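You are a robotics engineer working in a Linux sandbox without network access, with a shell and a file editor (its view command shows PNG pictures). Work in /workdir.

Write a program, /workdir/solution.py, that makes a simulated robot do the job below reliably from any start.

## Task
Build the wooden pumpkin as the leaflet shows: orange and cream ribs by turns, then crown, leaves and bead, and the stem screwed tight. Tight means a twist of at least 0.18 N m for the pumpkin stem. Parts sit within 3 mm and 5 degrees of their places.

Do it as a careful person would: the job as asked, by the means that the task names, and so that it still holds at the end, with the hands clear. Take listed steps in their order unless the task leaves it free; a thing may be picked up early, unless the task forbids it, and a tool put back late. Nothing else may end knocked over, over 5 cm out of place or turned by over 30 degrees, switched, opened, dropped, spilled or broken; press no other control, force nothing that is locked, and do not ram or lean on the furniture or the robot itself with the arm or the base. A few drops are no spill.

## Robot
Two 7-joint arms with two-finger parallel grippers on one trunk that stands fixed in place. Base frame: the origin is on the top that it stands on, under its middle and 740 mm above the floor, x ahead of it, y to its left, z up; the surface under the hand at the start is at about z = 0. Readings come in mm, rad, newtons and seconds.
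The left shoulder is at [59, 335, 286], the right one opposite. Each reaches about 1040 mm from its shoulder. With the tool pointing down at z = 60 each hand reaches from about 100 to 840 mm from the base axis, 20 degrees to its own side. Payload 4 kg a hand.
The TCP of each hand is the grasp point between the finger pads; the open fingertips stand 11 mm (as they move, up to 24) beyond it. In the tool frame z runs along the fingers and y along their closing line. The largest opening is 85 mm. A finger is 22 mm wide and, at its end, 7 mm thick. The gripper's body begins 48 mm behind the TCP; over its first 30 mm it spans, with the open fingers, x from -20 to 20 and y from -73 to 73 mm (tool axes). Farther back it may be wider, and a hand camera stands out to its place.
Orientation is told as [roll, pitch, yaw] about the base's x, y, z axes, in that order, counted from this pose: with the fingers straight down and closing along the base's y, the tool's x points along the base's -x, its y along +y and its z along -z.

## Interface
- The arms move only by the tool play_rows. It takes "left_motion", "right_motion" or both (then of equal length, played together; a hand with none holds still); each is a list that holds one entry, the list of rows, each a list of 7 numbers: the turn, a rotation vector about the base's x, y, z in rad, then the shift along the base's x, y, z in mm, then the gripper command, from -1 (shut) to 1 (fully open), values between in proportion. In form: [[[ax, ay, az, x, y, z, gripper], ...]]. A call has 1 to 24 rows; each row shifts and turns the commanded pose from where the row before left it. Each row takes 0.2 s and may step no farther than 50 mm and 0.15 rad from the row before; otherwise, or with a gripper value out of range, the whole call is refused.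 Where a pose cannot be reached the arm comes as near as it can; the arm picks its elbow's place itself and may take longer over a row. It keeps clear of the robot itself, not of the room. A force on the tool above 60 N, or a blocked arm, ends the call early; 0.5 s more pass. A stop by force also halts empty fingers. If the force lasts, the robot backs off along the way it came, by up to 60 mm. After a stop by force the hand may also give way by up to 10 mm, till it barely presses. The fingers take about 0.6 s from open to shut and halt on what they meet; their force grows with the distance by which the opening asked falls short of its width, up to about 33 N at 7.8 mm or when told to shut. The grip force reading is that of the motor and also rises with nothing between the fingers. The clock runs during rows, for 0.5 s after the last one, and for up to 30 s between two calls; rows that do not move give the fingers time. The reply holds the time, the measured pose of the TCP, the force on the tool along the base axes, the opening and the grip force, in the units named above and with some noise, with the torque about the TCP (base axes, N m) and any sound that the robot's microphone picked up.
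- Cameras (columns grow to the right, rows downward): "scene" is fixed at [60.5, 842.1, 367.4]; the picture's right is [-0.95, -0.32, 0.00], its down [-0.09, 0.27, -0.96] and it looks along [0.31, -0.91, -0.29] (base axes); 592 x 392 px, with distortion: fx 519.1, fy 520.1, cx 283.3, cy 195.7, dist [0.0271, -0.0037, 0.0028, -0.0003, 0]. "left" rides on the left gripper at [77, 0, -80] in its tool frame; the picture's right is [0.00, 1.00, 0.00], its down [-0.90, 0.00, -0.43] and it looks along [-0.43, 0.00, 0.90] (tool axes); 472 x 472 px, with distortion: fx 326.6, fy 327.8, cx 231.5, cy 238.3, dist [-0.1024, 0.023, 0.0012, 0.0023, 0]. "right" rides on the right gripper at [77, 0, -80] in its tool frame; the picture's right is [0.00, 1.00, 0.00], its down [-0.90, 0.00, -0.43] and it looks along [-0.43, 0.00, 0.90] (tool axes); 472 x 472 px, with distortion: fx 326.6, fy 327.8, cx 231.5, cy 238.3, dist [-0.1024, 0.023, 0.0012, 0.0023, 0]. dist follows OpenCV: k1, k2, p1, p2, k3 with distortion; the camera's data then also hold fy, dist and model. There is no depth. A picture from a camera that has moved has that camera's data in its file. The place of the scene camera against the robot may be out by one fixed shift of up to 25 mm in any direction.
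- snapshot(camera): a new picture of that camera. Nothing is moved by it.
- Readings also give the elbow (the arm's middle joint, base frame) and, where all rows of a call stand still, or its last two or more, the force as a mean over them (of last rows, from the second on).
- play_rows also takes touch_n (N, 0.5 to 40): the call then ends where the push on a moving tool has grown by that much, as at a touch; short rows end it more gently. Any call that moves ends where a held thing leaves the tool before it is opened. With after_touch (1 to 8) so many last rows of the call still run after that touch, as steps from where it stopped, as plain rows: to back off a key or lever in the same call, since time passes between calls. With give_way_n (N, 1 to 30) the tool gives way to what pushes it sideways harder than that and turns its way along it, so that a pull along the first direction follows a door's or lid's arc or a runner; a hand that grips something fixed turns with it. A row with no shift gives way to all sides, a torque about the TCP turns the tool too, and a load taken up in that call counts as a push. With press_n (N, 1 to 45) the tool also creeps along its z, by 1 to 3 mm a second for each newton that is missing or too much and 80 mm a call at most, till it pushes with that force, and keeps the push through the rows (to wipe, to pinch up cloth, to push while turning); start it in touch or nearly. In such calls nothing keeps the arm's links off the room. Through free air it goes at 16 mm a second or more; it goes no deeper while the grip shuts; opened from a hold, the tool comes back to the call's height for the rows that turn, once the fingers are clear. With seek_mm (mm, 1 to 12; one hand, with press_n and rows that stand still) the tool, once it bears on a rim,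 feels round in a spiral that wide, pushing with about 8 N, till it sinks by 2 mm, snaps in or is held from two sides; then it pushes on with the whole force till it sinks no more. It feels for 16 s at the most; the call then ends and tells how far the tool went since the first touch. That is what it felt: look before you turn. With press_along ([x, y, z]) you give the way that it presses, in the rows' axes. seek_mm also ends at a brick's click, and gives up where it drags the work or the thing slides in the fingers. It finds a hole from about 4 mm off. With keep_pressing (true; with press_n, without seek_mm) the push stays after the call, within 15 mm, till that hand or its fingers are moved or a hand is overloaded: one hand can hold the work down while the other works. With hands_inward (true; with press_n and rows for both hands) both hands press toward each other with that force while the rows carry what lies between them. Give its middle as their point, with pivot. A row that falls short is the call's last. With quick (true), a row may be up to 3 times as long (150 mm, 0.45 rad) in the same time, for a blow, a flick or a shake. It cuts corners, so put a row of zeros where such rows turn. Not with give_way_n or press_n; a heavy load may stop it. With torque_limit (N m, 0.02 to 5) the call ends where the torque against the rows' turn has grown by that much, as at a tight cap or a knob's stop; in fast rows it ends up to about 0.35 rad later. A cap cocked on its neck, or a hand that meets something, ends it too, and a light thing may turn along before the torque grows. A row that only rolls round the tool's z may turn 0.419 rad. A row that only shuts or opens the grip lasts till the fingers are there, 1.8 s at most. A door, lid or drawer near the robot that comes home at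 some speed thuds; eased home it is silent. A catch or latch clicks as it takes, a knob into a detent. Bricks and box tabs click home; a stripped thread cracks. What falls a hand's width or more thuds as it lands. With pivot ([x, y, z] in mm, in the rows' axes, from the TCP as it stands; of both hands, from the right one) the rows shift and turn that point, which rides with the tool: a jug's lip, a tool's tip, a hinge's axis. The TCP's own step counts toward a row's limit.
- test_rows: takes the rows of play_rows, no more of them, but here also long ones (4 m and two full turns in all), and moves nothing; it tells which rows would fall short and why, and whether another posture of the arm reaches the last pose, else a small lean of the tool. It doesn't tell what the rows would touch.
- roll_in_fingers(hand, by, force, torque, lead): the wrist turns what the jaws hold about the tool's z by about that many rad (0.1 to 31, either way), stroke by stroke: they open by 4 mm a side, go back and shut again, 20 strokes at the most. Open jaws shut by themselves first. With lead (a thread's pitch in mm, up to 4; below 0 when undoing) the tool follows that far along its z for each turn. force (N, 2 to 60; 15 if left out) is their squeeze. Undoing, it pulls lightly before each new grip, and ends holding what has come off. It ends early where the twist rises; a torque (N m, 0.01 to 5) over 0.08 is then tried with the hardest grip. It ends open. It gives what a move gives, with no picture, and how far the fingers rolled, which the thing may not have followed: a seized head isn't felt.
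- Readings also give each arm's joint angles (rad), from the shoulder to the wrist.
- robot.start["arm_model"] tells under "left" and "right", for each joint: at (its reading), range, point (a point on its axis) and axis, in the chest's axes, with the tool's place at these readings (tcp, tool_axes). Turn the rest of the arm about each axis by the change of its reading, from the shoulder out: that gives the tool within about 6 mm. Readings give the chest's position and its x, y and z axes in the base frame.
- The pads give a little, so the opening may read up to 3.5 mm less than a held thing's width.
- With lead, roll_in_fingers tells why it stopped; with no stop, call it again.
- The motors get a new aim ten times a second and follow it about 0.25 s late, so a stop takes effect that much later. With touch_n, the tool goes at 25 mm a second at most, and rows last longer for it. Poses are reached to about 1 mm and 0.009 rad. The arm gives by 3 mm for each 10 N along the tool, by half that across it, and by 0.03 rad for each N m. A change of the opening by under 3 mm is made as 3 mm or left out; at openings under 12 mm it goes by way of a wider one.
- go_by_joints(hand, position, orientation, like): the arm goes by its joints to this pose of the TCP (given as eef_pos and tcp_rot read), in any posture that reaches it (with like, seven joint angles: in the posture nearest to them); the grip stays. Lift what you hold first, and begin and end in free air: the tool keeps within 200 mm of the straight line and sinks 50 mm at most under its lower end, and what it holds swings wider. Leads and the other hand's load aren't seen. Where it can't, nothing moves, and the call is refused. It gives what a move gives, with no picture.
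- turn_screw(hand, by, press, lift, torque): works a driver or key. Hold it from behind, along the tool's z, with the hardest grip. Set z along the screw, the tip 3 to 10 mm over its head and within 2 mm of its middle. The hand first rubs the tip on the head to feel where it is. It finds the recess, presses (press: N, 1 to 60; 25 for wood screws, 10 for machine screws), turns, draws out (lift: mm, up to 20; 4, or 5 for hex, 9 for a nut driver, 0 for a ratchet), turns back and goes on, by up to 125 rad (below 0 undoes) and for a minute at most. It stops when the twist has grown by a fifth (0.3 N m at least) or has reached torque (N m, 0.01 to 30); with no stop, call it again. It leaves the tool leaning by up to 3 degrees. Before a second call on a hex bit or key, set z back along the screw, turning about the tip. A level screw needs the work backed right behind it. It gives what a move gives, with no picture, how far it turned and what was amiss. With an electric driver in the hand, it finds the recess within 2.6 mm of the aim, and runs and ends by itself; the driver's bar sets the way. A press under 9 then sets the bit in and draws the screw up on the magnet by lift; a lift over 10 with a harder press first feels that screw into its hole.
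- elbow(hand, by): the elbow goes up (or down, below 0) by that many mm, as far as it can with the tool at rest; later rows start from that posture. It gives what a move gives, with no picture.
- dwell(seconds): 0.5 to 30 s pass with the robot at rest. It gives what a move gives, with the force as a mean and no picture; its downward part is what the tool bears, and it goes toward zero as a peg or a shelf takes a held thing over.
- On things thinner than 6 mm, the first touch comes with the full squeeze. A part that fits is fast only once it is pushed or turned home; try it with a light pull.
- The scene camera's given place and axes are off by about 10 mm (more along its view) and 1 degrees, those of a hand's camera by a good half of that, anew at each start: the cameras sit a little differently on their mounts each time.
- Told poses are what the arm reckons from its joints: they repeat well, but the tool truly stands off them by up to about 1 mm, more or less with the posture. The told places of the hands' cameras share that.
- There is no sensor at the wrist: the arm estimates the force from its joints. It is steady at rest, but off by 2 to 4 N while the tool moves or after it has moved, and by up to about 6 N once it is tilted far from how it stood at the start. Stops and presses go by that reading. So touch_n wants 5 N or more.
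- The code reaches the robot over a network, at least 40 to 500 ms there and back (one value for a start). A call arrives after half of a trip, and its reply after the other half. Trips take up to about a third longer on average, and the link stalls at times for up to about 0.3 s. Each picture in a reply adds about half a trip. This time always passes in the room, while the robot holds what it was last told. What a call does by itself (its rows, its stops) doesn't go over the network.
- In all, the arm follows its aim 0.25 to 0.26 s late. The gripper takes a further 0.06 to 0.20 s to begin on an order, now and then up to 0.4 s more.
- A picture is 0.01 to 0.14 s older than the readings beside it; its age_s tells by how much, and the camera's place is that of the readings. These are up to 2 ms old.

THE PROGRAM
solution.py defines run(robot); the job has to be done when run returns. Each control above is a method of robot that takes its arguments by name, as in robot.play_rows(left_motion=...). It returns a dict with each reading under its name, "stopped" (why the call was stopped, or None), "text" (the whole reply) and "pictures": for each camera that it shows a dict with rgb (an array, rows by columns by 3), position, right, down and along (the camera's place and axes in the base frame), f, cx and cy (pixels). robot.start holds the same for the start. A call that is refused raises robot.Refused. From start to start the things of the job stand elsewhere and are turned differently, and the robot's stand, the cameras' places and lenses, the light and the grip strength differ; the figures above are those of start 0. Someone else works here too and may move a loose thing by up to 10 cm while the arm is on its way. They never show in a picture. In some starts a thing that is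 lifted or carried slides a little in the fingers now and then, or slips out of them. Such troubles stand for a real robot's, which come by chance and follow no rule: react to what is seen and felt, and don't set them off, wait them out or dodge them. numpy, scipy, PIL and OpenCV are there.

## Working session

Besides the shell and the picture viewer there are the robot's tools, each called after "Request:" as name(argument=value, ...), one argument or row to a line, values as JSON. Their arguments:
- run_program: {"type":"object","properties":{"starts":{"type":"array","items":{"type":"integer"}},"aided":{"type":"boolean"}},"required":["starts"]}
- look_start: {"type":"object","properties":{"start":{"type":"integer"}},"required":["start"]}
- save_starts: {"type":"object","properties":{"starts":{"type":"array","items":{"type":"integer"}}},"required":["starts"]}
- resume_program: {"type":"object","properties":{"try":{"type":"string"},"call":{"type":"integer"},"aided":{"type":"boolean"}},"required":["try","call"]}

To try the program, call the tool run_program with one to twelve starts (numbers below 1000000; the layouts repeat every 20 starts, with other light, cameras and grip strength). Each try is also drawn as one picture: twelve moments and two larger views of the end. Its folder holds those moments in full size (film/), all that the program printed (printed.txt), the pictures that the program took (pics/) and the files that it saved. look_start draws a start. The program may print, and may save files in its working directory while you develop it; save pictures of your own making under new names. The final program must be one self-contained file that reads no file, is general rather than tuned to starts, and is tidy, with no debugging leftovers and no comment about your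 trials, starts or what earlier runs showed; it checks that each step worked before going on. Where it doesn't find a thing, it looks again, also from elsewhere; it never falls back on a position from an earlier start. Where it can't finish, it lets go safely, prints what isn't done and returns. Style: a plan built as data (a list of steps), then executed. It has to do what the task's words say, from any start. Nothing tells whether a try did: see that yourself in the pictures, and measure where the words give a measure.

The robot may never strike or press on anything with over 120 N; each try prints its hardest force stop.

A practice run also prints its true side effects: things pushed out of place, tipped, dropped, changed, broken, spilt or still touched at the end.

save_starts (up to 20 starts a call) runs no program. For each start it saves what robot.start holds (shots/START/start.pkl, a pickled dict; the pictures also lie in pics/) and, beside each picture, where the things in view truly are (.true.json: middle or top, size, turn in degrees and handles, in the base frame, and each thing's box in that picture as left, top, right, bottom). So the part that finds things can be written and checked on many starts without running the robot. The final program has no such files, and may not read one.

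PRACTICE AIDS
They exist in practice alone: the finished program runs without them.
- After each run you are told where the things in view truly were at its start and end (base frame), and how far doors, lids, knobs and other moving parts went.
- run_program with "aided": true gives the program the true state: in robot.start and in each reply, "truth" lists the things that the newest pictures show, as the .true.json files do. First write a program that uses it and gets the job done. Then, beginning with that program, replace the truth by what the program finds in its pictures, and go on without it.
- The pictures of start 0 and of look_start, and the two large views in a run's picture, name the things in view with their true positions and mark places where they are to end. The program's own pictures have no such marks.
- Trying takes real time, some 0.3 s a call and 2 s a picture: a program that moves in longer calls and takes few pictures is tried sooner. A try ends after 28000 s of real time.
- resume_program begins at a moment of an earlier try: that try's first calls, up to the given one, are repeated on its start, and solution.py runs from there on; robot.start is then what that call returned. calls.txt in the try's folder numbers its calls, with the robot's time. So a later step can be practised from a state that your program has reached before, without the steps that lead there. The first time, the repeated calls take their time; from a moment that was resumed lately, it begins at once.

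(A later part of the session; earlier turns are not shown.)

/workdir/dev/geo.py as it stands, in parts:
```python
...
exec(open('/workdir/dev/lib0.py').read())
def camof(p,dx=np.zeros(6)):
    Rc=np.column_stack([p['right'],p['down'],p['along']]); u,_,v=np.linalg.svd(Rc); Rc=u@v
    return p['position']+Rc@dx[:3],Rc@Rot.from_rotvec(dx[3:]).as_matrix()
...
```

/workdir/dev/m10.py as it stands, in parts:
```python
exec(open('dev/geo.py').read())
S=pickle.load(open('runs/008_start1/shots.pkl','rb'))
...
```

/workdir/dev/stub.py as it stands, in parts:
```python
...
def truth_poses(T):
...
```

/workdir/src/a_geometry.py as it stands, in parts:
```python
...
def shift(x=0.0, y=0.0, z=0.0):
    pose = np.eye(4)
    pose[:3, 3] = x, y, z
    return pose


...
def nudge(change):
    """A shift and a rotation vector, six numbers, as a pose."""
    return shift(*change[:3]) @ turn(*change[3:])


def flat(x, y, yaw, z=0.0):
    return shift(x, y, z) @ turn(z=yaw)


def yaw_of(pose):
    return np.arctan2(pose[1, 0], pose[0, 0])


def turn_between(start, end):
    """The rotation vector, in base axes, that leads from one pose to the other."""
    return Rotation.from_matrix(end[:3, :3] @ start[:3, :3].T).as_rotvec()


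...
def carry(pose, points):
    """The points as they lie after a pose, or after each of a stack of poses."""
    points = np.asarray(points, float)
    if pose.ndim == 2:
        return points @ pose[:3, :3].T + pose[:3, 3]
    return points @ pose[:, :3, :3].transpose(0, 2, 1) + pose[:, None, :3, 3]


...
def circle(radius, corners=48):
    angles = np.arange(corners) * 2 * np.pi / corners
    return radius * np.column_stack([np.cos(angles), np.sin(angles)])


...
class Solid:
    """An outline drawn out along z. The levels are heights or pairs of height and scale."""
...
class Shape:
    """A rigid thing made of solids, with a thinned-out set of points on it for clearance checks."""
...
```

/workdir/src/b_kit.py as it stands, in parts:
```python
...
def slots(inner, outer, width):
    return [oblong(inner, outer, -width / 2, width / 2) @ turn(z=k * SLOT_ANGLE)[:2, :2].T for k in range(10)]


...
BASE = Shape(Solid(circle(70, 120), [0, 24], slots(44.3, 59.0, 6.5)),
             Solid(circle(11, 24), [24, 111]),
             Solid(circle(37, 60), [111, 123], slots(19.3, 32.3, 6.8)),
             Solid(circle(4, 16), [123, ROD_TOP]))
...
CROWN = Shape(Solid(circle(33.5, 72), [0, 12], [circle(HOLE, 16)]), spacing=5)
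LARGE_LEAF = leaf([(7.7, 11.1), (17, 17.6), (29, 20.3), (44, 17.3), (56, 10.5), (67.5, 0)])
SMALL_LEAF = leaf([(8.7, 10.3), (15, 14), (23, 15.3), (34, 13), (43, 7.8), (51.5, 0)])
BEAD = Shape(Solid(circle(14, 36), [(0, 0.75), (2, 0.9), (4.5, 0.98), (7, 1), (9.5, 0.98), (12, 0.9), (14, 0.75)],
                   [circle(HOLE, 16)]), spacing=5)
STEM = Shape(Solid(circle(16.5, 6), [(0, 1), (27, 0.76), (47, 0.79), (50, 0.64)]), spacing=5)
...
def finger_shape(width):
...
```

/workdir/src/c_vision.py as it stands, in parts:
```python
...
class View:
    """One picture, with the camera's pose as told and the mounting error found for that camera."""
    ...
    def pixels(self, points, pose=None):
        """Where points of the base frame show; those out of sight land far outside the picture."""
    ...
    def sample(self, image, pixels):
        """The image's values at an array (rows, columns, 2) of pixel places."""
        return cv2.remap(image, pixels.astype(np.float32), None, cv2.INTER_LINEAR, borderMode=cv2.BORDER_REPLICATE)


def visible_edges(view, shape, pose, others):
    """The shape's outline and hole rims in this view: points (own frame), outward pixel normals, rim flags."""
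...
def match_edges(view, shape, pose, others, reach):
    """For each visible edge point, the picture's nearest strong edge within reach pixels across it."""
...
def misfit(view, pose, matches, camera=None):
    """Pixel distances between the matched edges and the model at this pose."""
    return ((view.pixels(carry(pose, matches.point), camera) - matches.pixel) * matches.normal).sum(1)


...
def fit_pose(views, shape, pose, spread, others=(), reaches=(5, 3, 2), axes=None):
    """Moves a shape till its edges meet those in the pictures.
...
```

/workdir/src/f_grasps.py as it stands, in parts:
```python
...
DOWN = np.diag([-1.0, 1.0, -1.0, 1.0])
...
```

Request:
run_program(
  starts=[0,19,17],
  aided=true,
)

```text
start 0: the program ran to its end; ended at 270 s after 95 calls; force stops 0; side effects: none; picture: runs/011_start0/film.png
truly, at the start (base frame, mm): pumpkin base middle [251.0, -18.0, 92.0], turned 150.0 degrees; orange rib middle [216.0, 282.0, 69.0], turned -90.0 degrees; orange rib middle [258.0, 282.0, 69.0], turned -90.0 degrees; orange rib middle [300.0, 282.0, 69.0], turned -90.0 degrees; orange rib middle [342.0, 282.0, 69.0], turned -90.0 degrees; orange rib middle [384.0, 282.0, 69.0], turned -90.0 degrees; cream rib middle [216.0, -183.0, 69.0], turned 90.0 degrees; cream rib middle [258.0, -183.0, 69.0], turned 90.0 degrees; cream rib middle [300.0, -183.0, 69.0], turned 90.0 degrees; cream rib middle [342.0, -183.0, 69.0], turned 90.0 degrees; cream rib middle [384.0, -183.0, 69.0], turned 90.0 degrees; crown disc middle [521.0, 295.0, 6.0], turned -165.0 degrees; large leaf middle [394.0, 387.0, 4.0], turned -164.0 degrees; small leaf middle [345.0, -400.0, 4.0], turned -70.0 degrees; pumpkin stem middle [400.0, -477.0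, 12.0], turned -122.0 degrees; leaflet middle [625.0, -23.0, 133.0], turned -88.0 degrees
truly, at the end (base frame, mm): pumpkin base middle [251.0, -18.0, 92.0], turned 150.0 degrees; orange rib middle [216.0, 282.0, 69.0], turned -90.0 degrees; orange rib middle [258.0, 282.0, 69.0], turned -90.0 degrees; orange rib middle [300.0, 282.0, 69.0], turned -90.0 degrees; orange rib middle [342.0, 282.0, 69.0], turned -90.0 degrees; orange rib middle [384.0, 282.0, 69.0], turned -90.0 degrees; cream rib middle [216.0, -183.0, 69.0], turned 90.0 degrees; cream rib middle [258.0, -183.0, 69.0], turned 90.0 degrees; cream rib middle [300.0, -183.0, 69.0], turned 90.0 degrees; cream rib middle [342.0, -183.0, 69.0], turned 90.0 degrees; cream rib middle [384.0, -183.0, 69.0], turned 90.0 degrees; crown disc middle [521.0, 295.0, 6.0], turned -165.0 degrees; large leaf middle [394.0, 387.0, 4.0], turned -164.0 degrees; small leaf middle [345.0, -400.0, 4.0], turned -70.0 degrees; wooden bead middle [262.0, -276.0, 7.0], turned -12.0 degrees; pumpkin stem middle [400.0, -477.0, 12.0], turned -122.0 degrees
not found []
left [1.92 4.25 0.98] [-0.19  0.29  0.22] [251.24 -17.92] 149.8912748924011 103.2
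right [-3.12  2.11 -1.02] [ 0.44 -0.2  -0.22] [251.12 -17.64] 150.18548932496674 180.1
crown 67 0.18 16 [-0.28 -1.06  0.  ]
crown 70 0.35 36 [-1.08  0.65  0.  ]
large leaf 74 0.71 62 [2.53 0.96 0.  ]
large leaf 77 0.7 68 [ 2.11 -0.65  0.  ]
small leaf 80 0.76 66 [1.49 2.   0.  ]
small leaf 82 0.82 88 [1.18 0.45 0.  ]
bead 86 0.85 44 [ 0.8  -1.67  0.  ]
bead 89 0.47 36 [-3.51  3.37  0.  ]
stem 92 0.82 74 [1.97 0.65 0.  ]
stem 95 0.67 69 [ 1.32 -0.87  0.  ]

start 19: the program crashed; ended at 156 s after 66 calls; force stops 0; side effects: none; picture: runs/011_start19/film.png
truly, at the start (base frame, mm): pumpkin base middle [473.0, -16.0, 92.0], turned 165.0 degrees; orange rib middle [167.0, -134.0, 69.0], turned 0.0 degrees; orange rib middle [167.0, -92.0, 69.0], turned 0.0 degrees; orange rib middle [167.0, -50.0, 69.0], turned 0.0 degrees; orange rib middle [167.0, -8.0, 69.0], turned 0.0 degrees; orange rib middle [167.0, 34.0, 69.0], turned 0.0 degrees; cream rib middle [633.0, -134.0, 69.0], turned 180.0 degrees; cream rib middle [633.0, -92.0, 69.0], turned 180.0 degrees; cream rib middle [633.0, -50.0, 69.0], turned 180.0 degrees; cream rib middle [633.0, -8.0, 69.0], turned 180.0 degrees; cream rib middle [633.0, 34.0, 69.0], turned 180.0 degrees; crown disc middle [-84.0, -207.0, 6.0], turned 64.0 degrees; large leaf middle [37.0, -114.0, 4.0], turned 91.0 degrees; small leaf middle [873.0, -139.0, 4.0], turned -162.0 degrees; wooden bead middle [789.0, -82.0, 7.0], turned 126.0 degrees; pumpkin stem middle [783.0, 41.0, 12.0], turned -65.0 degrees
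truly, at the end (base frame, mm): pumpkin base middle [473.0, -16.0, 92.0], turned 165.0 degrees; orange rib middle [167.0, -134.0, 69.0], turned 0.0 degrees; orange rib middle [167.0, -92.0, 69.0], turned 0.0 degrees; orange rib middle [167.0, -50.0, 69.0], turned 0.0 degrees; orange rib middle [167.0, -8.0, 69.0], turned 0.0 degrees; orange rib middle [167.0, 34.0, 69.0], turned 0.0 degrees; cream rib middle [633.0, -134.0, 69.0], turned 180.0 degrees; cream rib middle [633.0, -92.0, 69.0], turned 180.0 degrees; cream rib middle [633.0, -50.0, 69.0], turned 180.0 degrees; cream rib middle [633.0, -8.0, 69.0], turned 180.0 degrees; cream rib middle [633.0, 34.0, 69.0], turned 180.0 degrees; crown disc middle [-84.0, -207.0, 6.0], turned 64.0 degrees; large leaf middle [37.0, -114.0, 4.0], turned 91.0 degrees; small leaf middle [873.0, -139.0, 4.0], turned -162.0 degrees; wooden bead middle [789.0, -82.0, 7.0], turned 126.0 degrees; pumpkin stem middle [783.0, 41.0, 12.0], turned -65.0 degrees
not found ['leaflet']
left [  1.14   2.89 -14.89] [-0.55 -0.47 -0.34] [471.92 -16.39] 165.0140680287773 84.6
right [-8.95  4.66 -3.24] [0.29 0.21 0.31] [472.94 -16.8 ] 164.6384669522401 136.6
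crown 64 0.18 16 [0.36 0.51 0.  ]
Traceback (most recent call last):
  File "solution.py", line 1087, in run
    vs.append(look_at(shop, t.middle, 170, lean=lean, unlike=vs, without=[t]))
              ~~~~~~~^^^^^^^^^^^^^^^^^^^^^^^^^^^^^^^^^^^^^^^^^^^^^^^^^^^^^^^^
  File "solution.py", line 880, in look_at
    travel(shop, best[1], best[2])
    ~~~~~~^^^^^^^^^^^^^^^^^^^^^^^^
  File "solution.py", line 839, in travel
    go(shop, hand, hand.arm.inverse(pose[None])[0][0])
    ~~^^^^^^^^^^^^^^^^^^^^^^^^^^^^^^^^^^^^^^^^^^^^^^^^
  File "solution.py", line 820, in go
    raise Failed(f"the {hand.side} hand has no clear way")
<run_path>.Failed: the left hand has no clear way

start 17: the program crashed; ended at 220 s after 76 calls; force stops 0; side effects: none; picture: runs/011_start17/film.png
truly, at the start (base frame, mm): pumpkin base middle [400.0, 213.0, 92.0], turned 128.0 degrees; orange rib middle [494.0, 471.0, 69.0], turned -135.0 degrees; orange rib middle [524.0, 442.0, 69.0], turned -135.0 degrees; orange rib middle [553.0, 412.0, 69.0], turned -135.0 degrees; orange rib middle [583.0, 382.0, 69.0], turned -135.0 degrees; orange rib middle [613.0, 353.0, 69.0], turned -135.0 degrees; cream rib middle [165.0, 142.0, 69.0], turned 45.0 degrees; cream rib middle [195.0, 113.0, 69.0], turned 45.0 degrees; cream rib middle [224.0, 83.0, 69.0], turned 45.0 degrees; cream rib middle [254.0, 53.0, 69.0], turned 45.0 degrees; cream rib middle [284.0, 24.0, 69.0], turned 45.0 degrees; crown disc middle [377.0, 594.0, 6.0], turned 72.0 degrees; large leaf middle [660.0, 592.0, 4.0], turned -118.0 degrees; small leaf middle [55.0, 211.0, 4.0], turned 171.0 degrees; wooden bead middle [85.0, 69.0, 7.0], turned -90.0 degrees; pumpkin stem middle [29.0, -175.0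, 12.0], turned -146.0 degrees
truly, at the end (base frame, mm): pumpkin base middle [400.0, 213.0, 92.0], turned 128.0 degrees; orange rib middle [494.0, 471.0, 69.0], turned -135.0 degrees; orange rib middle [524.0, 442.0, 69.0], turned -135.0 degrees; orange rib middle [553.0, 412.0, 69.0], turned -135.0 degrees; orange rib middle [583.0, 382.0, 69.0], turned -135.0 degrees; orange rib middle [613.0, 353.0, 69.0], turned -135.0 degrees; cream rib middle [165.0, 142.0, 69.0], turned 45.0 degrees; cream rib middle [195.0, 113.0, 69.0], turned 45.0 degrees; cream rib middle [224.0, 83.0, 69.0], turned 45.0 degrees; cream rib middle [254.0, 53.0, 69.0], turned 45.0 degrees; cream rib middle [284.0, 24.0, 69.0], turned 45.0 degrees; crown disc middle [377.0, 594.0, 6.0], turned 72.0 degrees; large leaf middle [660.0, 592.0, 4.0], turned -118.0 degrees; small leaf middle [55.0, 211.0, 4.0], turned 171.0 degrees; wooden bead middle [85.0, 69.0, 7.0], turned -90.0 degrees; pumpkin stem middle [29.0, -175.0, 12.0], turned -146.0 degrees
not found ['leaflet']
left [ 1.58  6.16 -4.77] [-0.14  0.14 -0.07] [399.85 214.14] 127.7362021732146 112.7
right [-0.76  2.65 -7.57] [-0.11  0.73 -0.97] [398.94 213.87] 128.21795666259493 171.6
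crown 65 0.18 16 [-0.73  0.38  0.  ]
crown 67 0.38 40 [-2.51  1.09  0.  ]
large leaf 70 0.74 71 [0.01 2.18 0.  ]
large leaf 74 0.71 69 [0.69 2.37 0.  ]
Traceback (most recent call last):
  File "solution.py", line 1087, in run
    vs.append(look_at(shop, t.middle, 170, lean=lean, unlike=vs, without=[t]))
              ~~~~~~~^^^^^^^^^^^^^^^^^^^^^^^^^^^^^^^^^^^^^^^^^^^^^^^^^^^^^^^^
  File "solution.py", line 880, in look_at
    travel(shop, best[1], best[2])
    ~~~~~~^^^^^^^^^^^^^^^^^^^^^^^^
  File "solution.py", line 839, in travel
    go(shop, hand, hand.arm.inverse(pose[None])[0][0])
    ~~^^^^^^^^^^^^^^^^^^^^^^^^^^^^^^^^^^^^^^^^^^^^^^^^
  File "solution.py", line 820, in go
    raise Failed(f"the {hand.side} hand has no clear way")
<run_path>.Failed: the left hand has no clear way
```

```bash
cd /workdir; cat > dev/off.py <<'E'
import glob,pickle,sys,time,json
for f in sorted(glob.glob('/workdir/src/*.py')): exec(compile(open(f).read(),f,'exec'))
exec(open('/workdir/dev/stub.py').read())
np.set_printoptions(precision=2, suppress=True, linewidth=200)
def load(run): return pickle.load(open(f'/workdir/runs/{run}/shots.pkl','rb'))
def tool_of(s):
    r=s['read']; P=shift(*r[s['cam']+'_eef_pos']); P[:3,:3]=Rotation.from_euler('xyz',r[s['cam']+'_tcp_rot']).as_matrix()@DOWN[:3,:3]; return P
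def mount(t,deg): return nudge(np.r_[t,radians(deg)])
def crop(view,point,half=50,scale=4,draw=()):
    c=view.pixels(np.array([point],float))[0]; x0,y0=c-half
    M=np.array([[scale,0,-x0*scale],[0,scale,-y0*scale]])
    im=cv2.warpAffine(view.rgb[...,::-1].astype(np.uint8),M,(2*half*scale,)*2,flags=cv2.INTER_CUBIC)
    for shape,pose,*o in draw:
        p,_,_=visible_edges(view,shape,pose,o[0] if o else [])
        for u in (view.pixels(carry(pose,p))-(x0,y0))*scale: cv2.circle(im,tuple(np.round(u).astype(int)),1,(255,255,0),-1)
    return im
def tile(ims,cols):
    ims=list(ims)
    while len(ims)%cols: ims.append(ims[0]*0)
    return np.vstack([np.hstack(ims[i:i+cols]) for i in range(0,len(ims),cols)])
E
cat > dev/m11.py <<'E'
exec(open('dev/off.py').read())
S={s['n']:s for s in load('011_start0')}
M={'left':mount([1.92,4.25,.98],[-.19,.29,.22]),'right':mount([-3.12,2.11,-1.02],[.44,-.2,-.22])}
ims=[]
for n,name,sh in [(67,'crown',CROWN),(70,'crown',CROWN),(74,'large leaf',LARGE_LEAF),(77,'large leaf',LARGE_LEAF),(80,'small leaf',SMALL_LEAF),(82,'small leaf',SMALL_LEAF),(86,'bead',BEAD),(89,'bead',BEAD),(92,'stem',STEM),(95,'stem',STEM)]:
    s=S[n]; v=View(s['pic'],M[s['cam']]); P=truth_poses(s['truth'])[name]
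    ims.append(crop(v,carry(P,sh.middle),*((95,2) if name in('crown','large leaf') else (95,2))  ,draw=[(sh,P)]))
cv2.imwrite('/tmp/a.png',tile(ims,4))
E
python dev/m11.py
```

```text
(no output)
```

View /tmp/a.png

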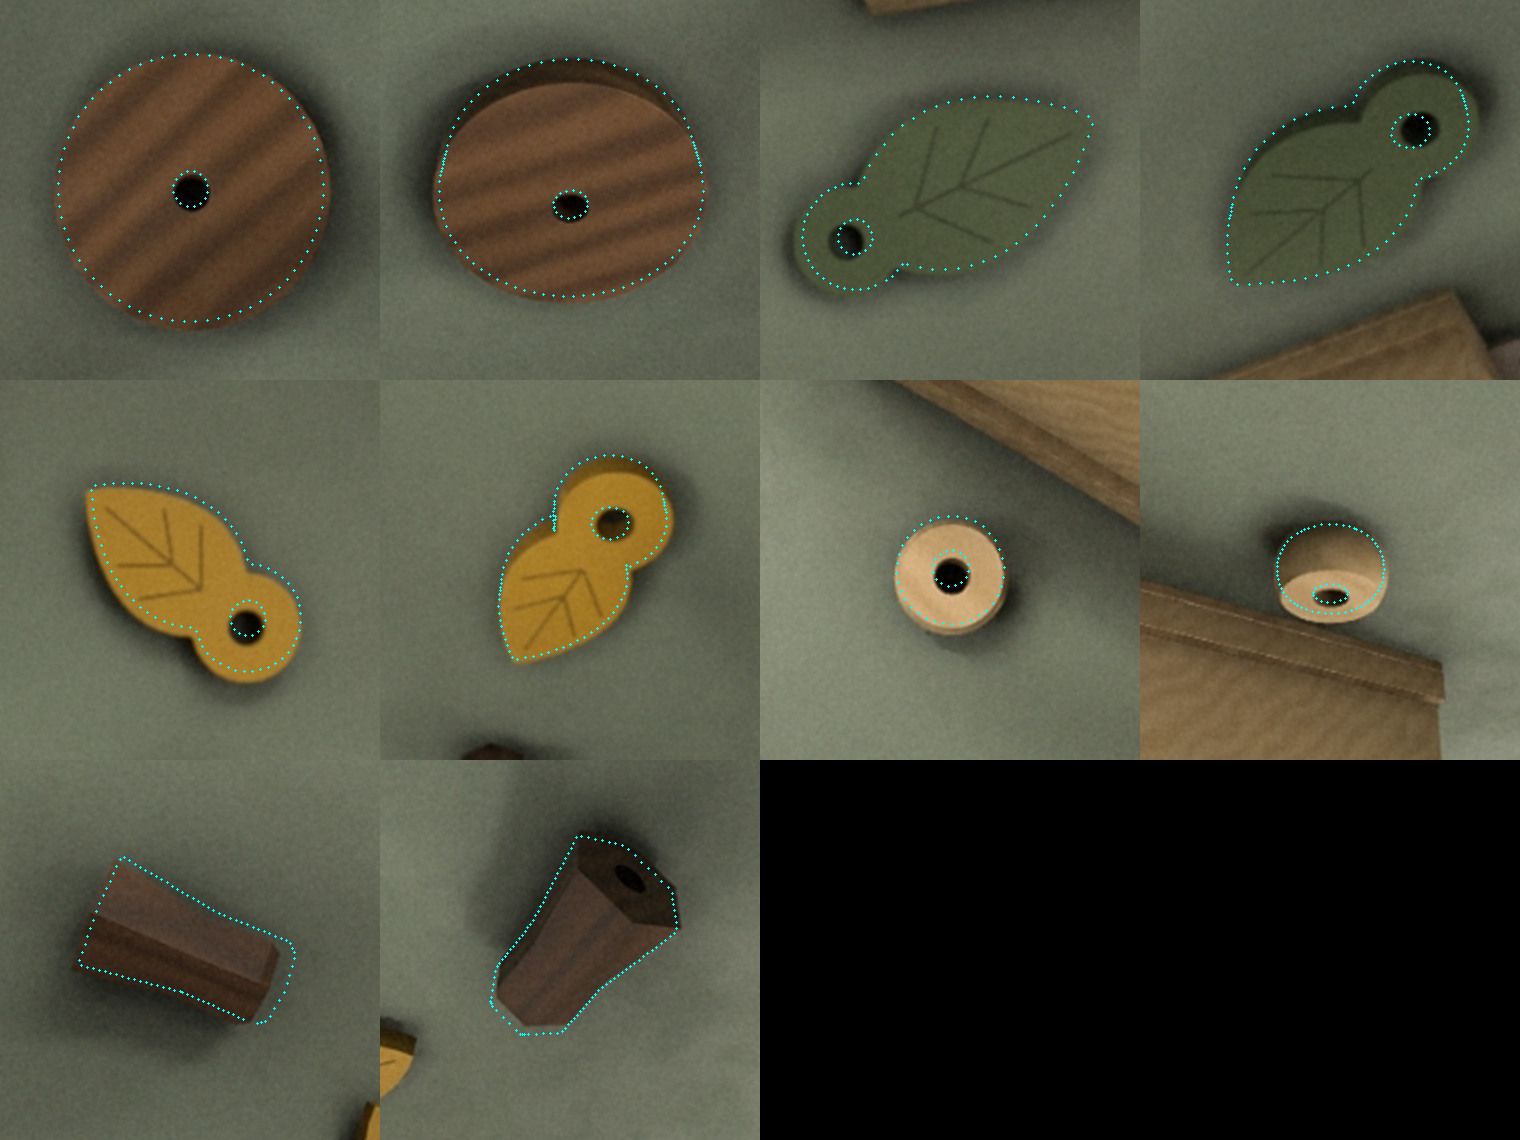

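```bash
cd /workdir; cat > dev/m12.py <<'E'
exec(open('dev/off.py').read())
exec(open('dev/geo.py').read().split("def camof")[0].split('exec')[0]); 
S={s['n']:s for s in load('011_start0')}
M={'left':mount([1.92,4.25,.98],[-.19,.29,.22]),'right':mount([-3.12,2.11,-1.02],[.44,-.2,-.22])}
V={n:View(s['pic'],M[s['cam']]) for n,s in S.items() if s['cam']!='scene'}
def ortho(v,P,xr,yr,z,res):
    X,Y=np.meshgrid(np.arange(*xr,res),np.arange(yr[1],yr[0],-res)); im=v.sample(v.rgb,v.pixels(carry(P,np.stack([X,Y,0*X+z],-1))))
    im=np.clip(im[...,::-1]*1.5,0,255).astype(np.uint8)
    for a in range(int(np.ceil(xr[0]/5))*5,int(xr[1]),5):
        x=int(round((a-xr[0])/res)); im[:,x]=im[:,x]*.75+(50 if a%10 else 63); cv2.putText(im,str(a),(x+1,10),0,.35,(255,255,255))
    for b in range(int(np.ceil(yr[0]/5))*5+5,int(yr[1]),5):
        y=int(round((yr[1]-b)/res)); im[y]=im[y]*.75+50; cv2.putText(im,str(b),(1,y-1),0,.35,(255,255,255))
    return im
ims=[]
for n,name,sh in [(74,'large leaf',LARGE_LEAF),(80,'small leaf',SMALL_LEAF)]:
    P=truth_poses(S[n]['truth'])[name]; f=fit_pose([V[n]],sh,P,[3,3,0,0,0,.1]); P=f.pose
    # centre on hole
    m=match_edges(V[n],sh,P,[],4); r=least_squares(lambda x:(misfit(V[n],P@shift(*x[:2]),m._replace(point=m.point*[1+x[2],1+x[2],1])))[m.rim],[0,0,0]); print(name,r.x,4.5*(1+r.x[2])); P=P@shift(*r.x[:2])
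    ims.append(ortho(V[n],P,(-20,75),(-25,25),8,.125))
a=np.hstack(ims)
b=[np.clip(crop(V[n],carry(truth_poses(S[n]['truth'])['stem'],(0,0,22)),76,5).astype(float)*2.2,0,255).astype(np.uint8) for n in (92,95)]
cv2.imwrite('/tmp/a.png',np.vstack([a,np.hstack(b)]))
for name,ns,g0 in [('crown',(67,70),(35,12,4.5)),('bead',(86,89),(14,14,4.5))]:
    g=np.array(g0,float); P=truth_poses(S[ns[0]]['truth'])[name]
    for it in range(3):
        sh=Shape(Solid(circle(g[0],72),[0,g[1]],[circle(g[2],24)])); Ps=[fit_pose([V[n]],sh,P,[3,3,0,0,0,0]).pose for n in ns]; Ms=[match_edges(V[n],sh,p,[],2.5) for n,p in zip(ns,Ps)]
        def res(x): return np.concatenate([m.weight*misfit(V[n],p@shift(*x[3+2*i:5+2*i]),m._replace(point=m.point*np.c_[np.where(m.rim,x[2]/g[2],x[0]/g[0])[:,None]*[1,1],np.full(len(m.rim),x[1]/g[1])])) for i,(n,p,m) in enumerate(zip(ns,Ps,Ms))])
        r=least_squares(res,np.r_[g,0,0,0,0],loss='cauchy',f_scale=.5); g=r.x[:3]
    print(name,g,[p[:2,3] for p in Ps],np.median(abs(r.fun)))
E
python dev/m12.py
```

```text
large leaf [-0.09  0.02  0.02] 4.604294894197541
small leaf [ 0.09 -0.1  -0.01] 4.454015601491676
crown [34.72 12.81  4.52] [array([520.78, 293.93]), array([521.36, 295.7 ])] 0.07211869746753534
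bead [13.5  14.3   4.45] [array([ 262.68, -278.1 ]), array([ 261.03, -274.66])] 0.26435514689278206
```

View /tmp/a.png

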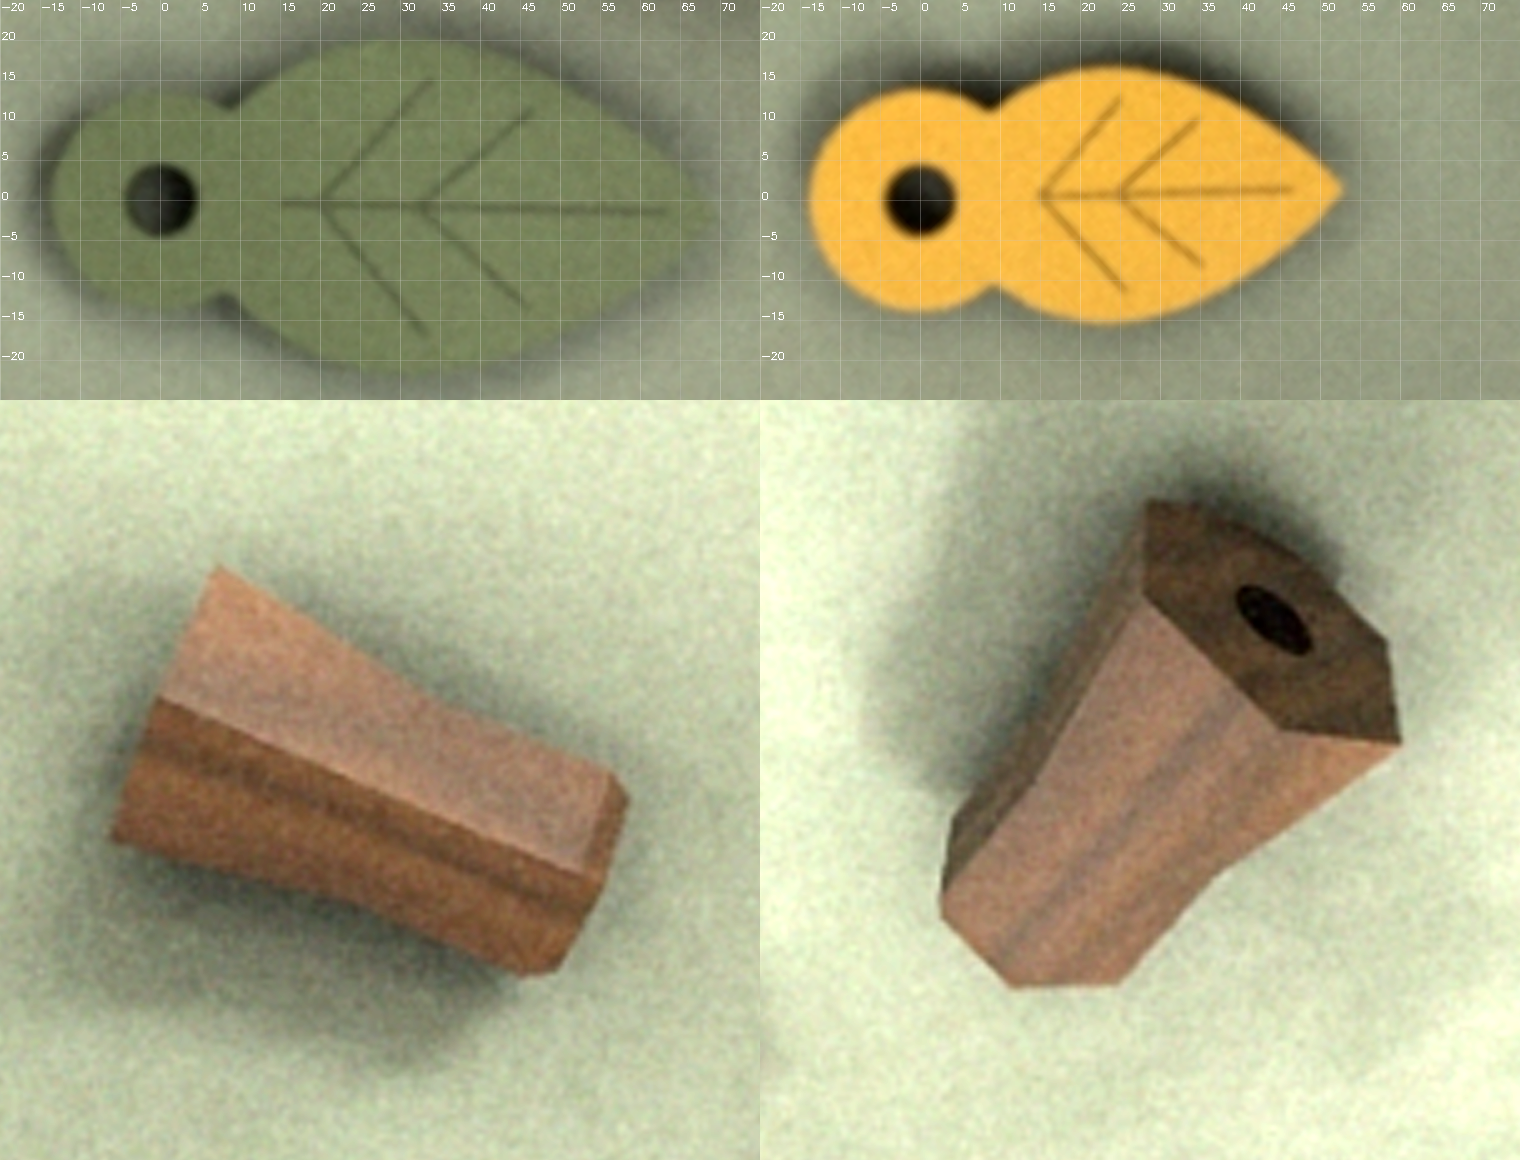

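```bash
cd /workdir; cat > dev/m13.py <<'E'
exec(open('dev/off.py').read())
S=load('011_start0')
M={'left':mount([1.92,4.25,.98],[-.19,.29,.22]),'right':mount([-3.12,2.11,-1.02],[.44,-.2,-.22])}
B=flat(251.2,-17.8,radians(150))
for s in S[13:]:
    T=tool_of(s); v=View(s['pic'],M[s['cam']],[(finger_shape(85),T)])
    e=np.degrees(Rotation.from_matrix(T[:3,:3]@DOWN[:3,:3]).as_euler('ZYX'))
    C=inv(T)@v.told
    print(s['n'],s['cam'],T[:3,3].round(),e.round(),'camT',C[:3,3],s['pic']['age_s'],end=' ')
    if s['n']<64:
        f=fit_pose([v],BASE,B,[5,5,5,.02,.02,.02]); print(round(f.share,2),f.count,carry(f.pose,(0,0,70))-carry(B,(0,0,70)),np.degrees(turn_between(B,f.pose)))
    else: print()
print('old views')
for s in pickle.load(open('runs/005_start0/shots.pkl','rb')):
    if s['name'][0]=='b' and s['name'][1:].isdigit():
        v=View(s['pic'],M['left']); f=fit_pose([v],BASE,B,[5,5,5,.02,.02,.02],reaches=(8,5,3,2)); print(v.told[:3,3].round(),v.told[:3,2],round(f.share,2),f.count,carry(f.pose,(0,0,70))-carry(B,(0,0,70)),np.degrees(turn_between(B,f.pose)))
E
python dev/m13.py
```

```text
31 left [258. -13. 258.] [-140.   -0.    0.] camT [ 77.02   0.16 -80.05] 0.113 0.85 524 [-0.8  -0.21 -0.83] [ 0.08  0.03 -0.1 ]
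33 left [277. -56. 211.] [120. -20.   0.] camT [ 77.55  -1.26 -80.37] 0.107 0.93 686 [ 0.11 -0.59  0.46] [ 0.07  0.05 -0.1 ]
35 left [213. -72. 194.] [ -4. -19.  21.] camT [ 76.79  -0.18 -79.73] 0.105 0.83 644 [-1.1  -0.95  0.42] [ 0.1   0.06 -0.09]
39 left [274.  28. 209.] [60. 20. -0.] camT [ 76.73  -0.85 -80.09] 0.122 0.9 446 [0.5  0.85 0.64] [-0.06 -0.12 -0.05]
42 left [306.  18. 246.] [-60.   0. -20.] camT [ 75.86   0.39 -80.13] 0.111 0.88 591 [ 0.2  -0.27 -1.18] [-0.08  0.05 -0.07]
44 left [290. -16. 203.] [180. -20.   0.] camT [ 77.23  -0.06 -79.61] 0.122 0.95 695 [ 0.69 -0.22  0.41] [-0.02  0.07 -0.06]
48 right [258. -23. 258.] [140.   0.  -0.] camT [ 77.77  -0.23 -79.59] 0.125 0.94 579 [-0.5   0.61 -0.46] [ 0.17 -0.01  0.18]
50 right [273.  24. 211.] [-120.  -20.   -0.] camT [ 77.95   0.57 -80.72] 0.098 0.91 692 [0.16 0.8  0.15] [-0.    0.04  0.17]
54 right [188. -31. 194.] [-44. -20.  21.] camT [ 76.58   0.44 -79.92] 0.107 0.86 681 [-1.46 -0.    0.54] [ 0.09 -0.02  0.19]
57 right [311. -15. 208.] [-0. 20. -0.] camT [ 76.18   0.12 -80.09] 0.1 0.92 465 [0.99 0.4  0.36] [0.02 0.06 0.14]
61 right [189.  12. 246.] [ 60.   0. -20.] camT [ 76.64  -0.75 -79.17] 0.113 0.85 579 [-0.14  0.43 -0.53] [ 0.07 -0.13  0.16]
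65 right [294. -15. 203.] [180. -20.   0.] camT [ 77.8    0.16 -80.24] 0.099 
67 right [495. 248.  74.] [-120.   20.   -0.] camT [ 77.32   0.73 -80.41] 0.104 
70 right [521. 291.  94.] [ 80. -20.   0.] camT [ 76.91  -0.79 -79.71] 0.119 
74 left [402. 439.  74.] [80. 20. -0.] camT [ 76.7   -0.33 -79.7 ] 0.104 
77 left [394. 389.  91.] [-120.  -20.   -0.] camT [ 76.83   0.24 -80.74] 0.114 
80 left [ 370. -354.   73.] [60. 20.  0.] camT [ 76.33  -0.14 -79.62] 0.127 
82 left [ 341. -398.   92.] [-40. -20.   0.] camT [ 76.76   0.09 -79.54] 0.116 
86 right [ 288. -322.   76.] [-60.  20.   0.] camT [ 75.74   0.36 -79.81] 0.12 
89 right [ 278. -305.   88.] [120. -40.   0.] camT [ 77.11  -0.56 -79.98] 0.105 
92 right [ 407. -424.   82.] [80. 20.  0.] camT [ 76.95  -1.03 -80.09] 0.107 
95 right [ 401. -476.  100.] [180. -20.   0.] camT [ 77.12   0.3  -80.21] 0.096 
old views
[149. -18. 306.] [ 0.43  0.   -0.9 ] 0.84 523 [ 1.04 -0.54  0.39] [ 0.01 -0.16 -0.1 ]
[250. -18. 300.] [ 0.01 -0.   -1.  ] 0.84 416 [ 2.2  -0.27  0.87] [-0.12 -0.03 -0.02]
[ 162. -109.  270.] [ 0.41  0.41 -0.82] 0.85 599 [-0.08 -0.07  0.71] [ 0.07  0.01 -0.13]
[ 250. -113.  288.] [-0.    0.43 -0.9 ] 0.85 526 [-0.11  0.92  0.58] [ 0.14 -0.06 -0.15]
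[250. -21. 300.] [ 0.    0.01 -1.  ] 0.84 414 [-0.24  2.45  1.  ] [ 0.03 -0.15 -0.05]
[292. -60. 301.] [-0.18  0.19 -0.96] 0.9 525 [-1.32  1.21  0.66] [ 0.16 -0.12 -0.14]
[347. -18. 288.] [-0.44 -0.   -0.9 ] 0.91 567 [-1.2   0.26  0.81] [ 0.16  0.06 -0.16]
[252. -19. 300.] [-0.  0. -1.] 0.83 410 [-2.62  0.12  0.87] [ 0.29 -0.06 -0.12]
[293.  23. 303.] [-0.19 -0.18 -0.96] 0.92 530 [-1.74 -0.96  0.58] [ 0.16  0.03 -0.09]
[251.  81. 297.] [ 0.   -0.43 -0.9 ] 0.86 537 [-0.55 -1.22  0.  ] [ 0.01  0.04 -0.14]
```

```bash
cd /workdir; cat > dev/m14.py <<'E'
exec(open('dev/off.py').read())
a,b=[cv2.imread(f'runs/{r}/pics/000_left.png').astype(float) for r in ('005_start0','011_start0')]
print('start pic diff',np.abs(a-b).mean())
S=load('011_start0')
B=flat(251.2,-17.8,radians(150))
def cal(views,M0,free_z=True,scale=False):
    for v in views: v.pose=v.told@M0
    Ps=[fit_pose([v],BASE,B,[5,5,5,.02,.02,.02],reaches=(8,5,3,2)).pose for v in views]
    Ms=[match_edges(v,BASE,p,[],2) for v,p in zip(views,Ps)]
    def res(x):
        P=B@flat(*x[:3],x[9]*free_z)@np.diag([1+x[10]*scale]*3+[1])
        return np.concatenate([m.weight*(misfit(v,P,m,v.told@nudge(x[3:9]))+x[11]*m.rim+x[12]*~m.rim) for v,m in zip(views,Ms)]+[x[9:]*.01])
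    r=least_squares(res,np.zeros(13),loss='soft_l1',f_scale=.6,x_scale='jac'); x=r.x
    print('base',x[:2],np.degrees(x[2]).round(2),'mount',x[3:6],np.degrees(x[6:9]),'z',x[9].round(2),'scale',x[10].round(4),'bias',x[11:],'res',np.median(abs(r.fun)).round(3))
old=[View(s['pic']) for s in pickle.load(open('runs/005_start0/shots.pkl','rb')) if s['name'][0]=='b' and s['name'][1:].isdigit()]
new=[View(s['pic'],hiding=[(finger_shape(85),tool_of(s))]) for s in S[13:19]]
ri=[View(s['pic'],hiding=[(finger_shape(85),tool_of(s))]) for s in S[19:24]]
L=mount([1.92,4.25,.98],[-.19,.29,.22]); R=mount([-3.12,2.11,-1.02],[.44,-.2,-.22])
for name,vs,M in (('old',old,L),('new',new,L),('right',ri,R)):
    print(name)
    cal(vs,M,False); cal(vs,M); cal(vs,M,True,True)
E
python dev/m14.py
```

```text
start pic diff 1.4962175620032557e-06
old
base [0.3  0.29] 0.27 mount [1.23 2.12 0.86] [-0.35  0.54 -0.13] z 0.0 scale -0.0 bias [ 0.01 -0.03] res 0.306
base [0.24 0.26] 0.34 mount [1.17 2.11 4.71] [-0.07  0.55 -0.17] z -3.35 scale -0.0 bias [ 0.05 -0.14] res 0.154
base [0.23 0.26] 0.36 mount [ 1.11  1.98 13.02] [-0.09  0.56 -0.19] z 0.29 scale -0.0389 bias [ 0.05 -0.13] res 0.155
new
base [-0.09  0.08] -0.1 mount [1.9  4.23 0.88] [-0.2   0.29  0.22] z 0.0 scale 0.0 bias [0.01 0.05] res 0.304
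base [0.14 0.12] 0.29 mount [1.02 3.09 3.38] [-0.16  0.55 -0.07] z -2.22 scale -0.0 bias [ 0.04 -0.08] res 0.154
base [0.11 0.14] 0.29 mount [1.15 2.11 9.11] [-0.18  0.52 -0.06] z -0.42 scale -0.0251 bias [ 0.03 -0.02] res 0.136
right
base [ 0.24 -0.2 ] 0.22 mount [-2.9   1.55 -2.12] [ 0.3  -0.24 -0.26] z 0.0 scale -0.0 bias [-0.2  0.2] res 0.312
base [ 0.13 -0.08] 0.62 mount [-4.09  1.03  1.08] [ 0.46  0.09 -0.54] z -2.09 scale 0.0 bias [-0.15 -0.06] res 0.154
base [ 0.14 -0.1 ] 0.61 mount [-3.94  0.13  6.01] [ 0.43  0.07 -0.53] z -0.79 scale -0.0204 bias [-0.16 -0.01] res 0.141
```

```bash
cd /workdir; cat > dev/m15.py <<'E'
exec(open('dev/off.py').read())
def base(g):
    h1,h2,a1,b1,w1,a2,b2,w2,R1,R2,R0_,t2=g
    return Shape(Solid(circle(R0_,120),[0,6]),Solid(circle(R1,120),[6,h1],slots(a1,b1,w1)),Solid(circle(11,24),[h1,h2-t2]),Solid(circle(R2,60),[h2-t2,h2],slots(a2,b2,w2)),Solid(circle(4,24),[h2,184]))
def pts(g0,g,P,rim):
    P=P.copy(); r=np.hypot(P[:,0],P[:,1]); a=np.arctan2(P[:,1],P[:,0]); k=np.round(a/(np.pi/5))*np.pi/5
    x=r*np.cos(a-k); y=r*np.sin(a-k); z=P[:,2].copy()
    for lev,(ih,ia,ib,iw) in enumerate([(0,2,3,4),(1,5,6,7)]):
        m=rim&(np.abs(P[:,2]-g0[ih])<.01); x[m]=g[ia]+(x[m]-g0[ia])*(g[ib]-g[ia])/(g0[ib]-g0[ia]); y[m]*=g[iw]/g0[iw]
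    for i in (8,9,10):
        m=~rim&(np.abs(r-g0[i])<.1)&((P[:,2]<5.99) if i==10 else (P[:,2]>6.01)); x[m]*=g[i]/g0[i]; y[m]*=g[i]/g0[i]
    for i in (0,1): z[np.abs(P[:,2]-g0[i])<.01]=g[i]
    z[np.abs(P[:,2]-g0[1]+g0[11])<.01]=g[1]-g[11]
    return np.c_[x*np.cos(k)-y*np.sin(k),x*np.sin(k)+y*np.cos(k),z]
sets=[]
old=[View(s['pic']) for s in pickle.load(open('runs/005_start0/shots.pkl','rb')) if s['name'][0]=='b' and s['name'][1:].isdigit()]
for run,B,ML,MR in [('011_start0',flat(251.2,-17.8,radians(150)),([1.1,2.1,9],[-.18,.52,-.06]),([-3.9,.1,6],[.43,.07,-.53])),('011_start19',flat(472.5,-16.5,radians(165)),([1.14,2.89,-8],[-.55,-.47,-.34]),([-8.95,4.66,3],[.29,.21,.31])),('011_start17',flat(399.5,214,radians(128)),([1.58,6.16,2],[-.14,.14,-.07]),([-.76,2.65,0],[-.11,.73,-.97]))]:
    S=load(run)
    for cam,M in (('left',ML),('right',MR)):
        vs=[View(s['pic'],hiding=[(finger_shape(85),tool_of(s))]) for s in S if s['cam']==cam and s['n']<64]
        if run=='011_start0' and cam=='left': vs+=old
        sets.append([vs,B,np.r_[M[0],radians(M[1])]])
g=np.array([23.5,120,43.3,57.6,6.4,18.8,31.5,6.6,68.4,36,68.6,12.])
for it in range(3):
    Bs=base(g); data=[]
    for k,(vs,B,m) in enumerate(sets):
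        for v in vs:
            v.pose=v.told@nudge(m); f=fit_pose([v],Bs,B,[4,4,4,.01,.01,.02],reaches=(6,4,2))
            if f.share>.6 and f.count>120: data.append((k,v,match_edges(v,Bs,f.pose,[],2)))
    n=len(sets)
    def res(x):
        gg=x[:12]; out=[]
        for i,(k,v,mm) in enumerate(data):
            y=x[14+9*k:23+9*k]; e=x[14+9*n+3*i:][:3]
            out.append(mm.weight*(misfit(v,shift(*e)@sets[k][1]@flat(*y[:3]),mm._replace(point=pts(g,gg,mm.point,mm.rim)),v.told@nudge(y[3:]))+x[12]*mm.rim+x[13]*~mm.rim))
        return np.concatenate(out+[x[14+9*n:]/.3*1.5,(x[:12]-g)/5])
    x0=np.r_[g,0,0,np.concatenate([np.r_[0,0,0,s[2]] for s in sets]),np.zeros(3*len(data))]
    o=least_squares(res,x0,loss='soft_l1',f_scale=.3,x_scale='jac',max_nfev=10); x=o.x; g=x[:12].copy()
    for k,s in enumerate(sets): y=x[14+9*k:23+9*k]; s[1]=s[1]@flat(*y[:3]); s[2]=y[3:]
    print('h1,h2,a1,b1,w1,a2,b2,w2,R1,R2,R0,t2',g,x[12:14],np.median(np.abs(o.fun)).round(3),len(data))
for vs,B,m in sets: print(B[:2,3],np.degrees(yaw_of(B)).round(2),m[:3],np.degrees(m[3:]))
E=x[14+9*n:].reshape(-1,3); print(E.std(0),np.abs(E).max(0))
pickle.dump([(s[1],s[2]) for s in sets],open('dev/cal011.pkl','wb'))
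E
time python dev/m15.py
```

```text
h1,h2,a1,b1,w1,a2,b2,w2,R1,R2,R0,t2 [ 23.83 120.28  43.08  57.61   6.42  18.8   31.5    6.62  68.51  36.27  68.89  12.14] [ 0.06 -0.26] 0.129 67
h1,h2,a1,b1,w1,a2,b2,w2,R1,R2,R0,t2 [ 24.29 120.48  42.89  57.61   6.64  18.69  31.54   6.78  68.5   36.34  69.33  12.05] [ 0.18 -0.38] 0.121 67
h1,h2,a1,b1,w1,a2,b2,w2,R1,R2,R0,t2 [ 23.97 120.29  42.93  57.7    6.66  18.71  31.59   6.8   68.6   36.4   69.96  12.07] [ 0.18 -0.39] 0.117 67
[250.91 -17.88] 150.19 [1.38 2.16 8.42] [-0.22  0.47 -0.01]
[250.85 -17.44] 150.38 [-3.48  0.47  6.52] [ 0.42 -0.06 -0.37]
[472.03 -16.58] 164.89 [ 1.04  1.08 -7.25] [-0.58 -0.45 -0.26]
[472.86 -16.82] 164.85 [-9.1   3.02  4.43] [0.29 0.36 0.15]
[399.65 214.1 ] 127.5 [1.78 4.39 2.88] [-0.18  0.06  0.1 ]
[399.11 214.2 ] 127.58 [0.15 1.59 0.93] [ 0.01  0.47 -0.51]
[0.29 0.31 0.19] [0.92 0.91 0.63]
real	2m2.141s
user	2m9.128s
sys	0m5.082s
```

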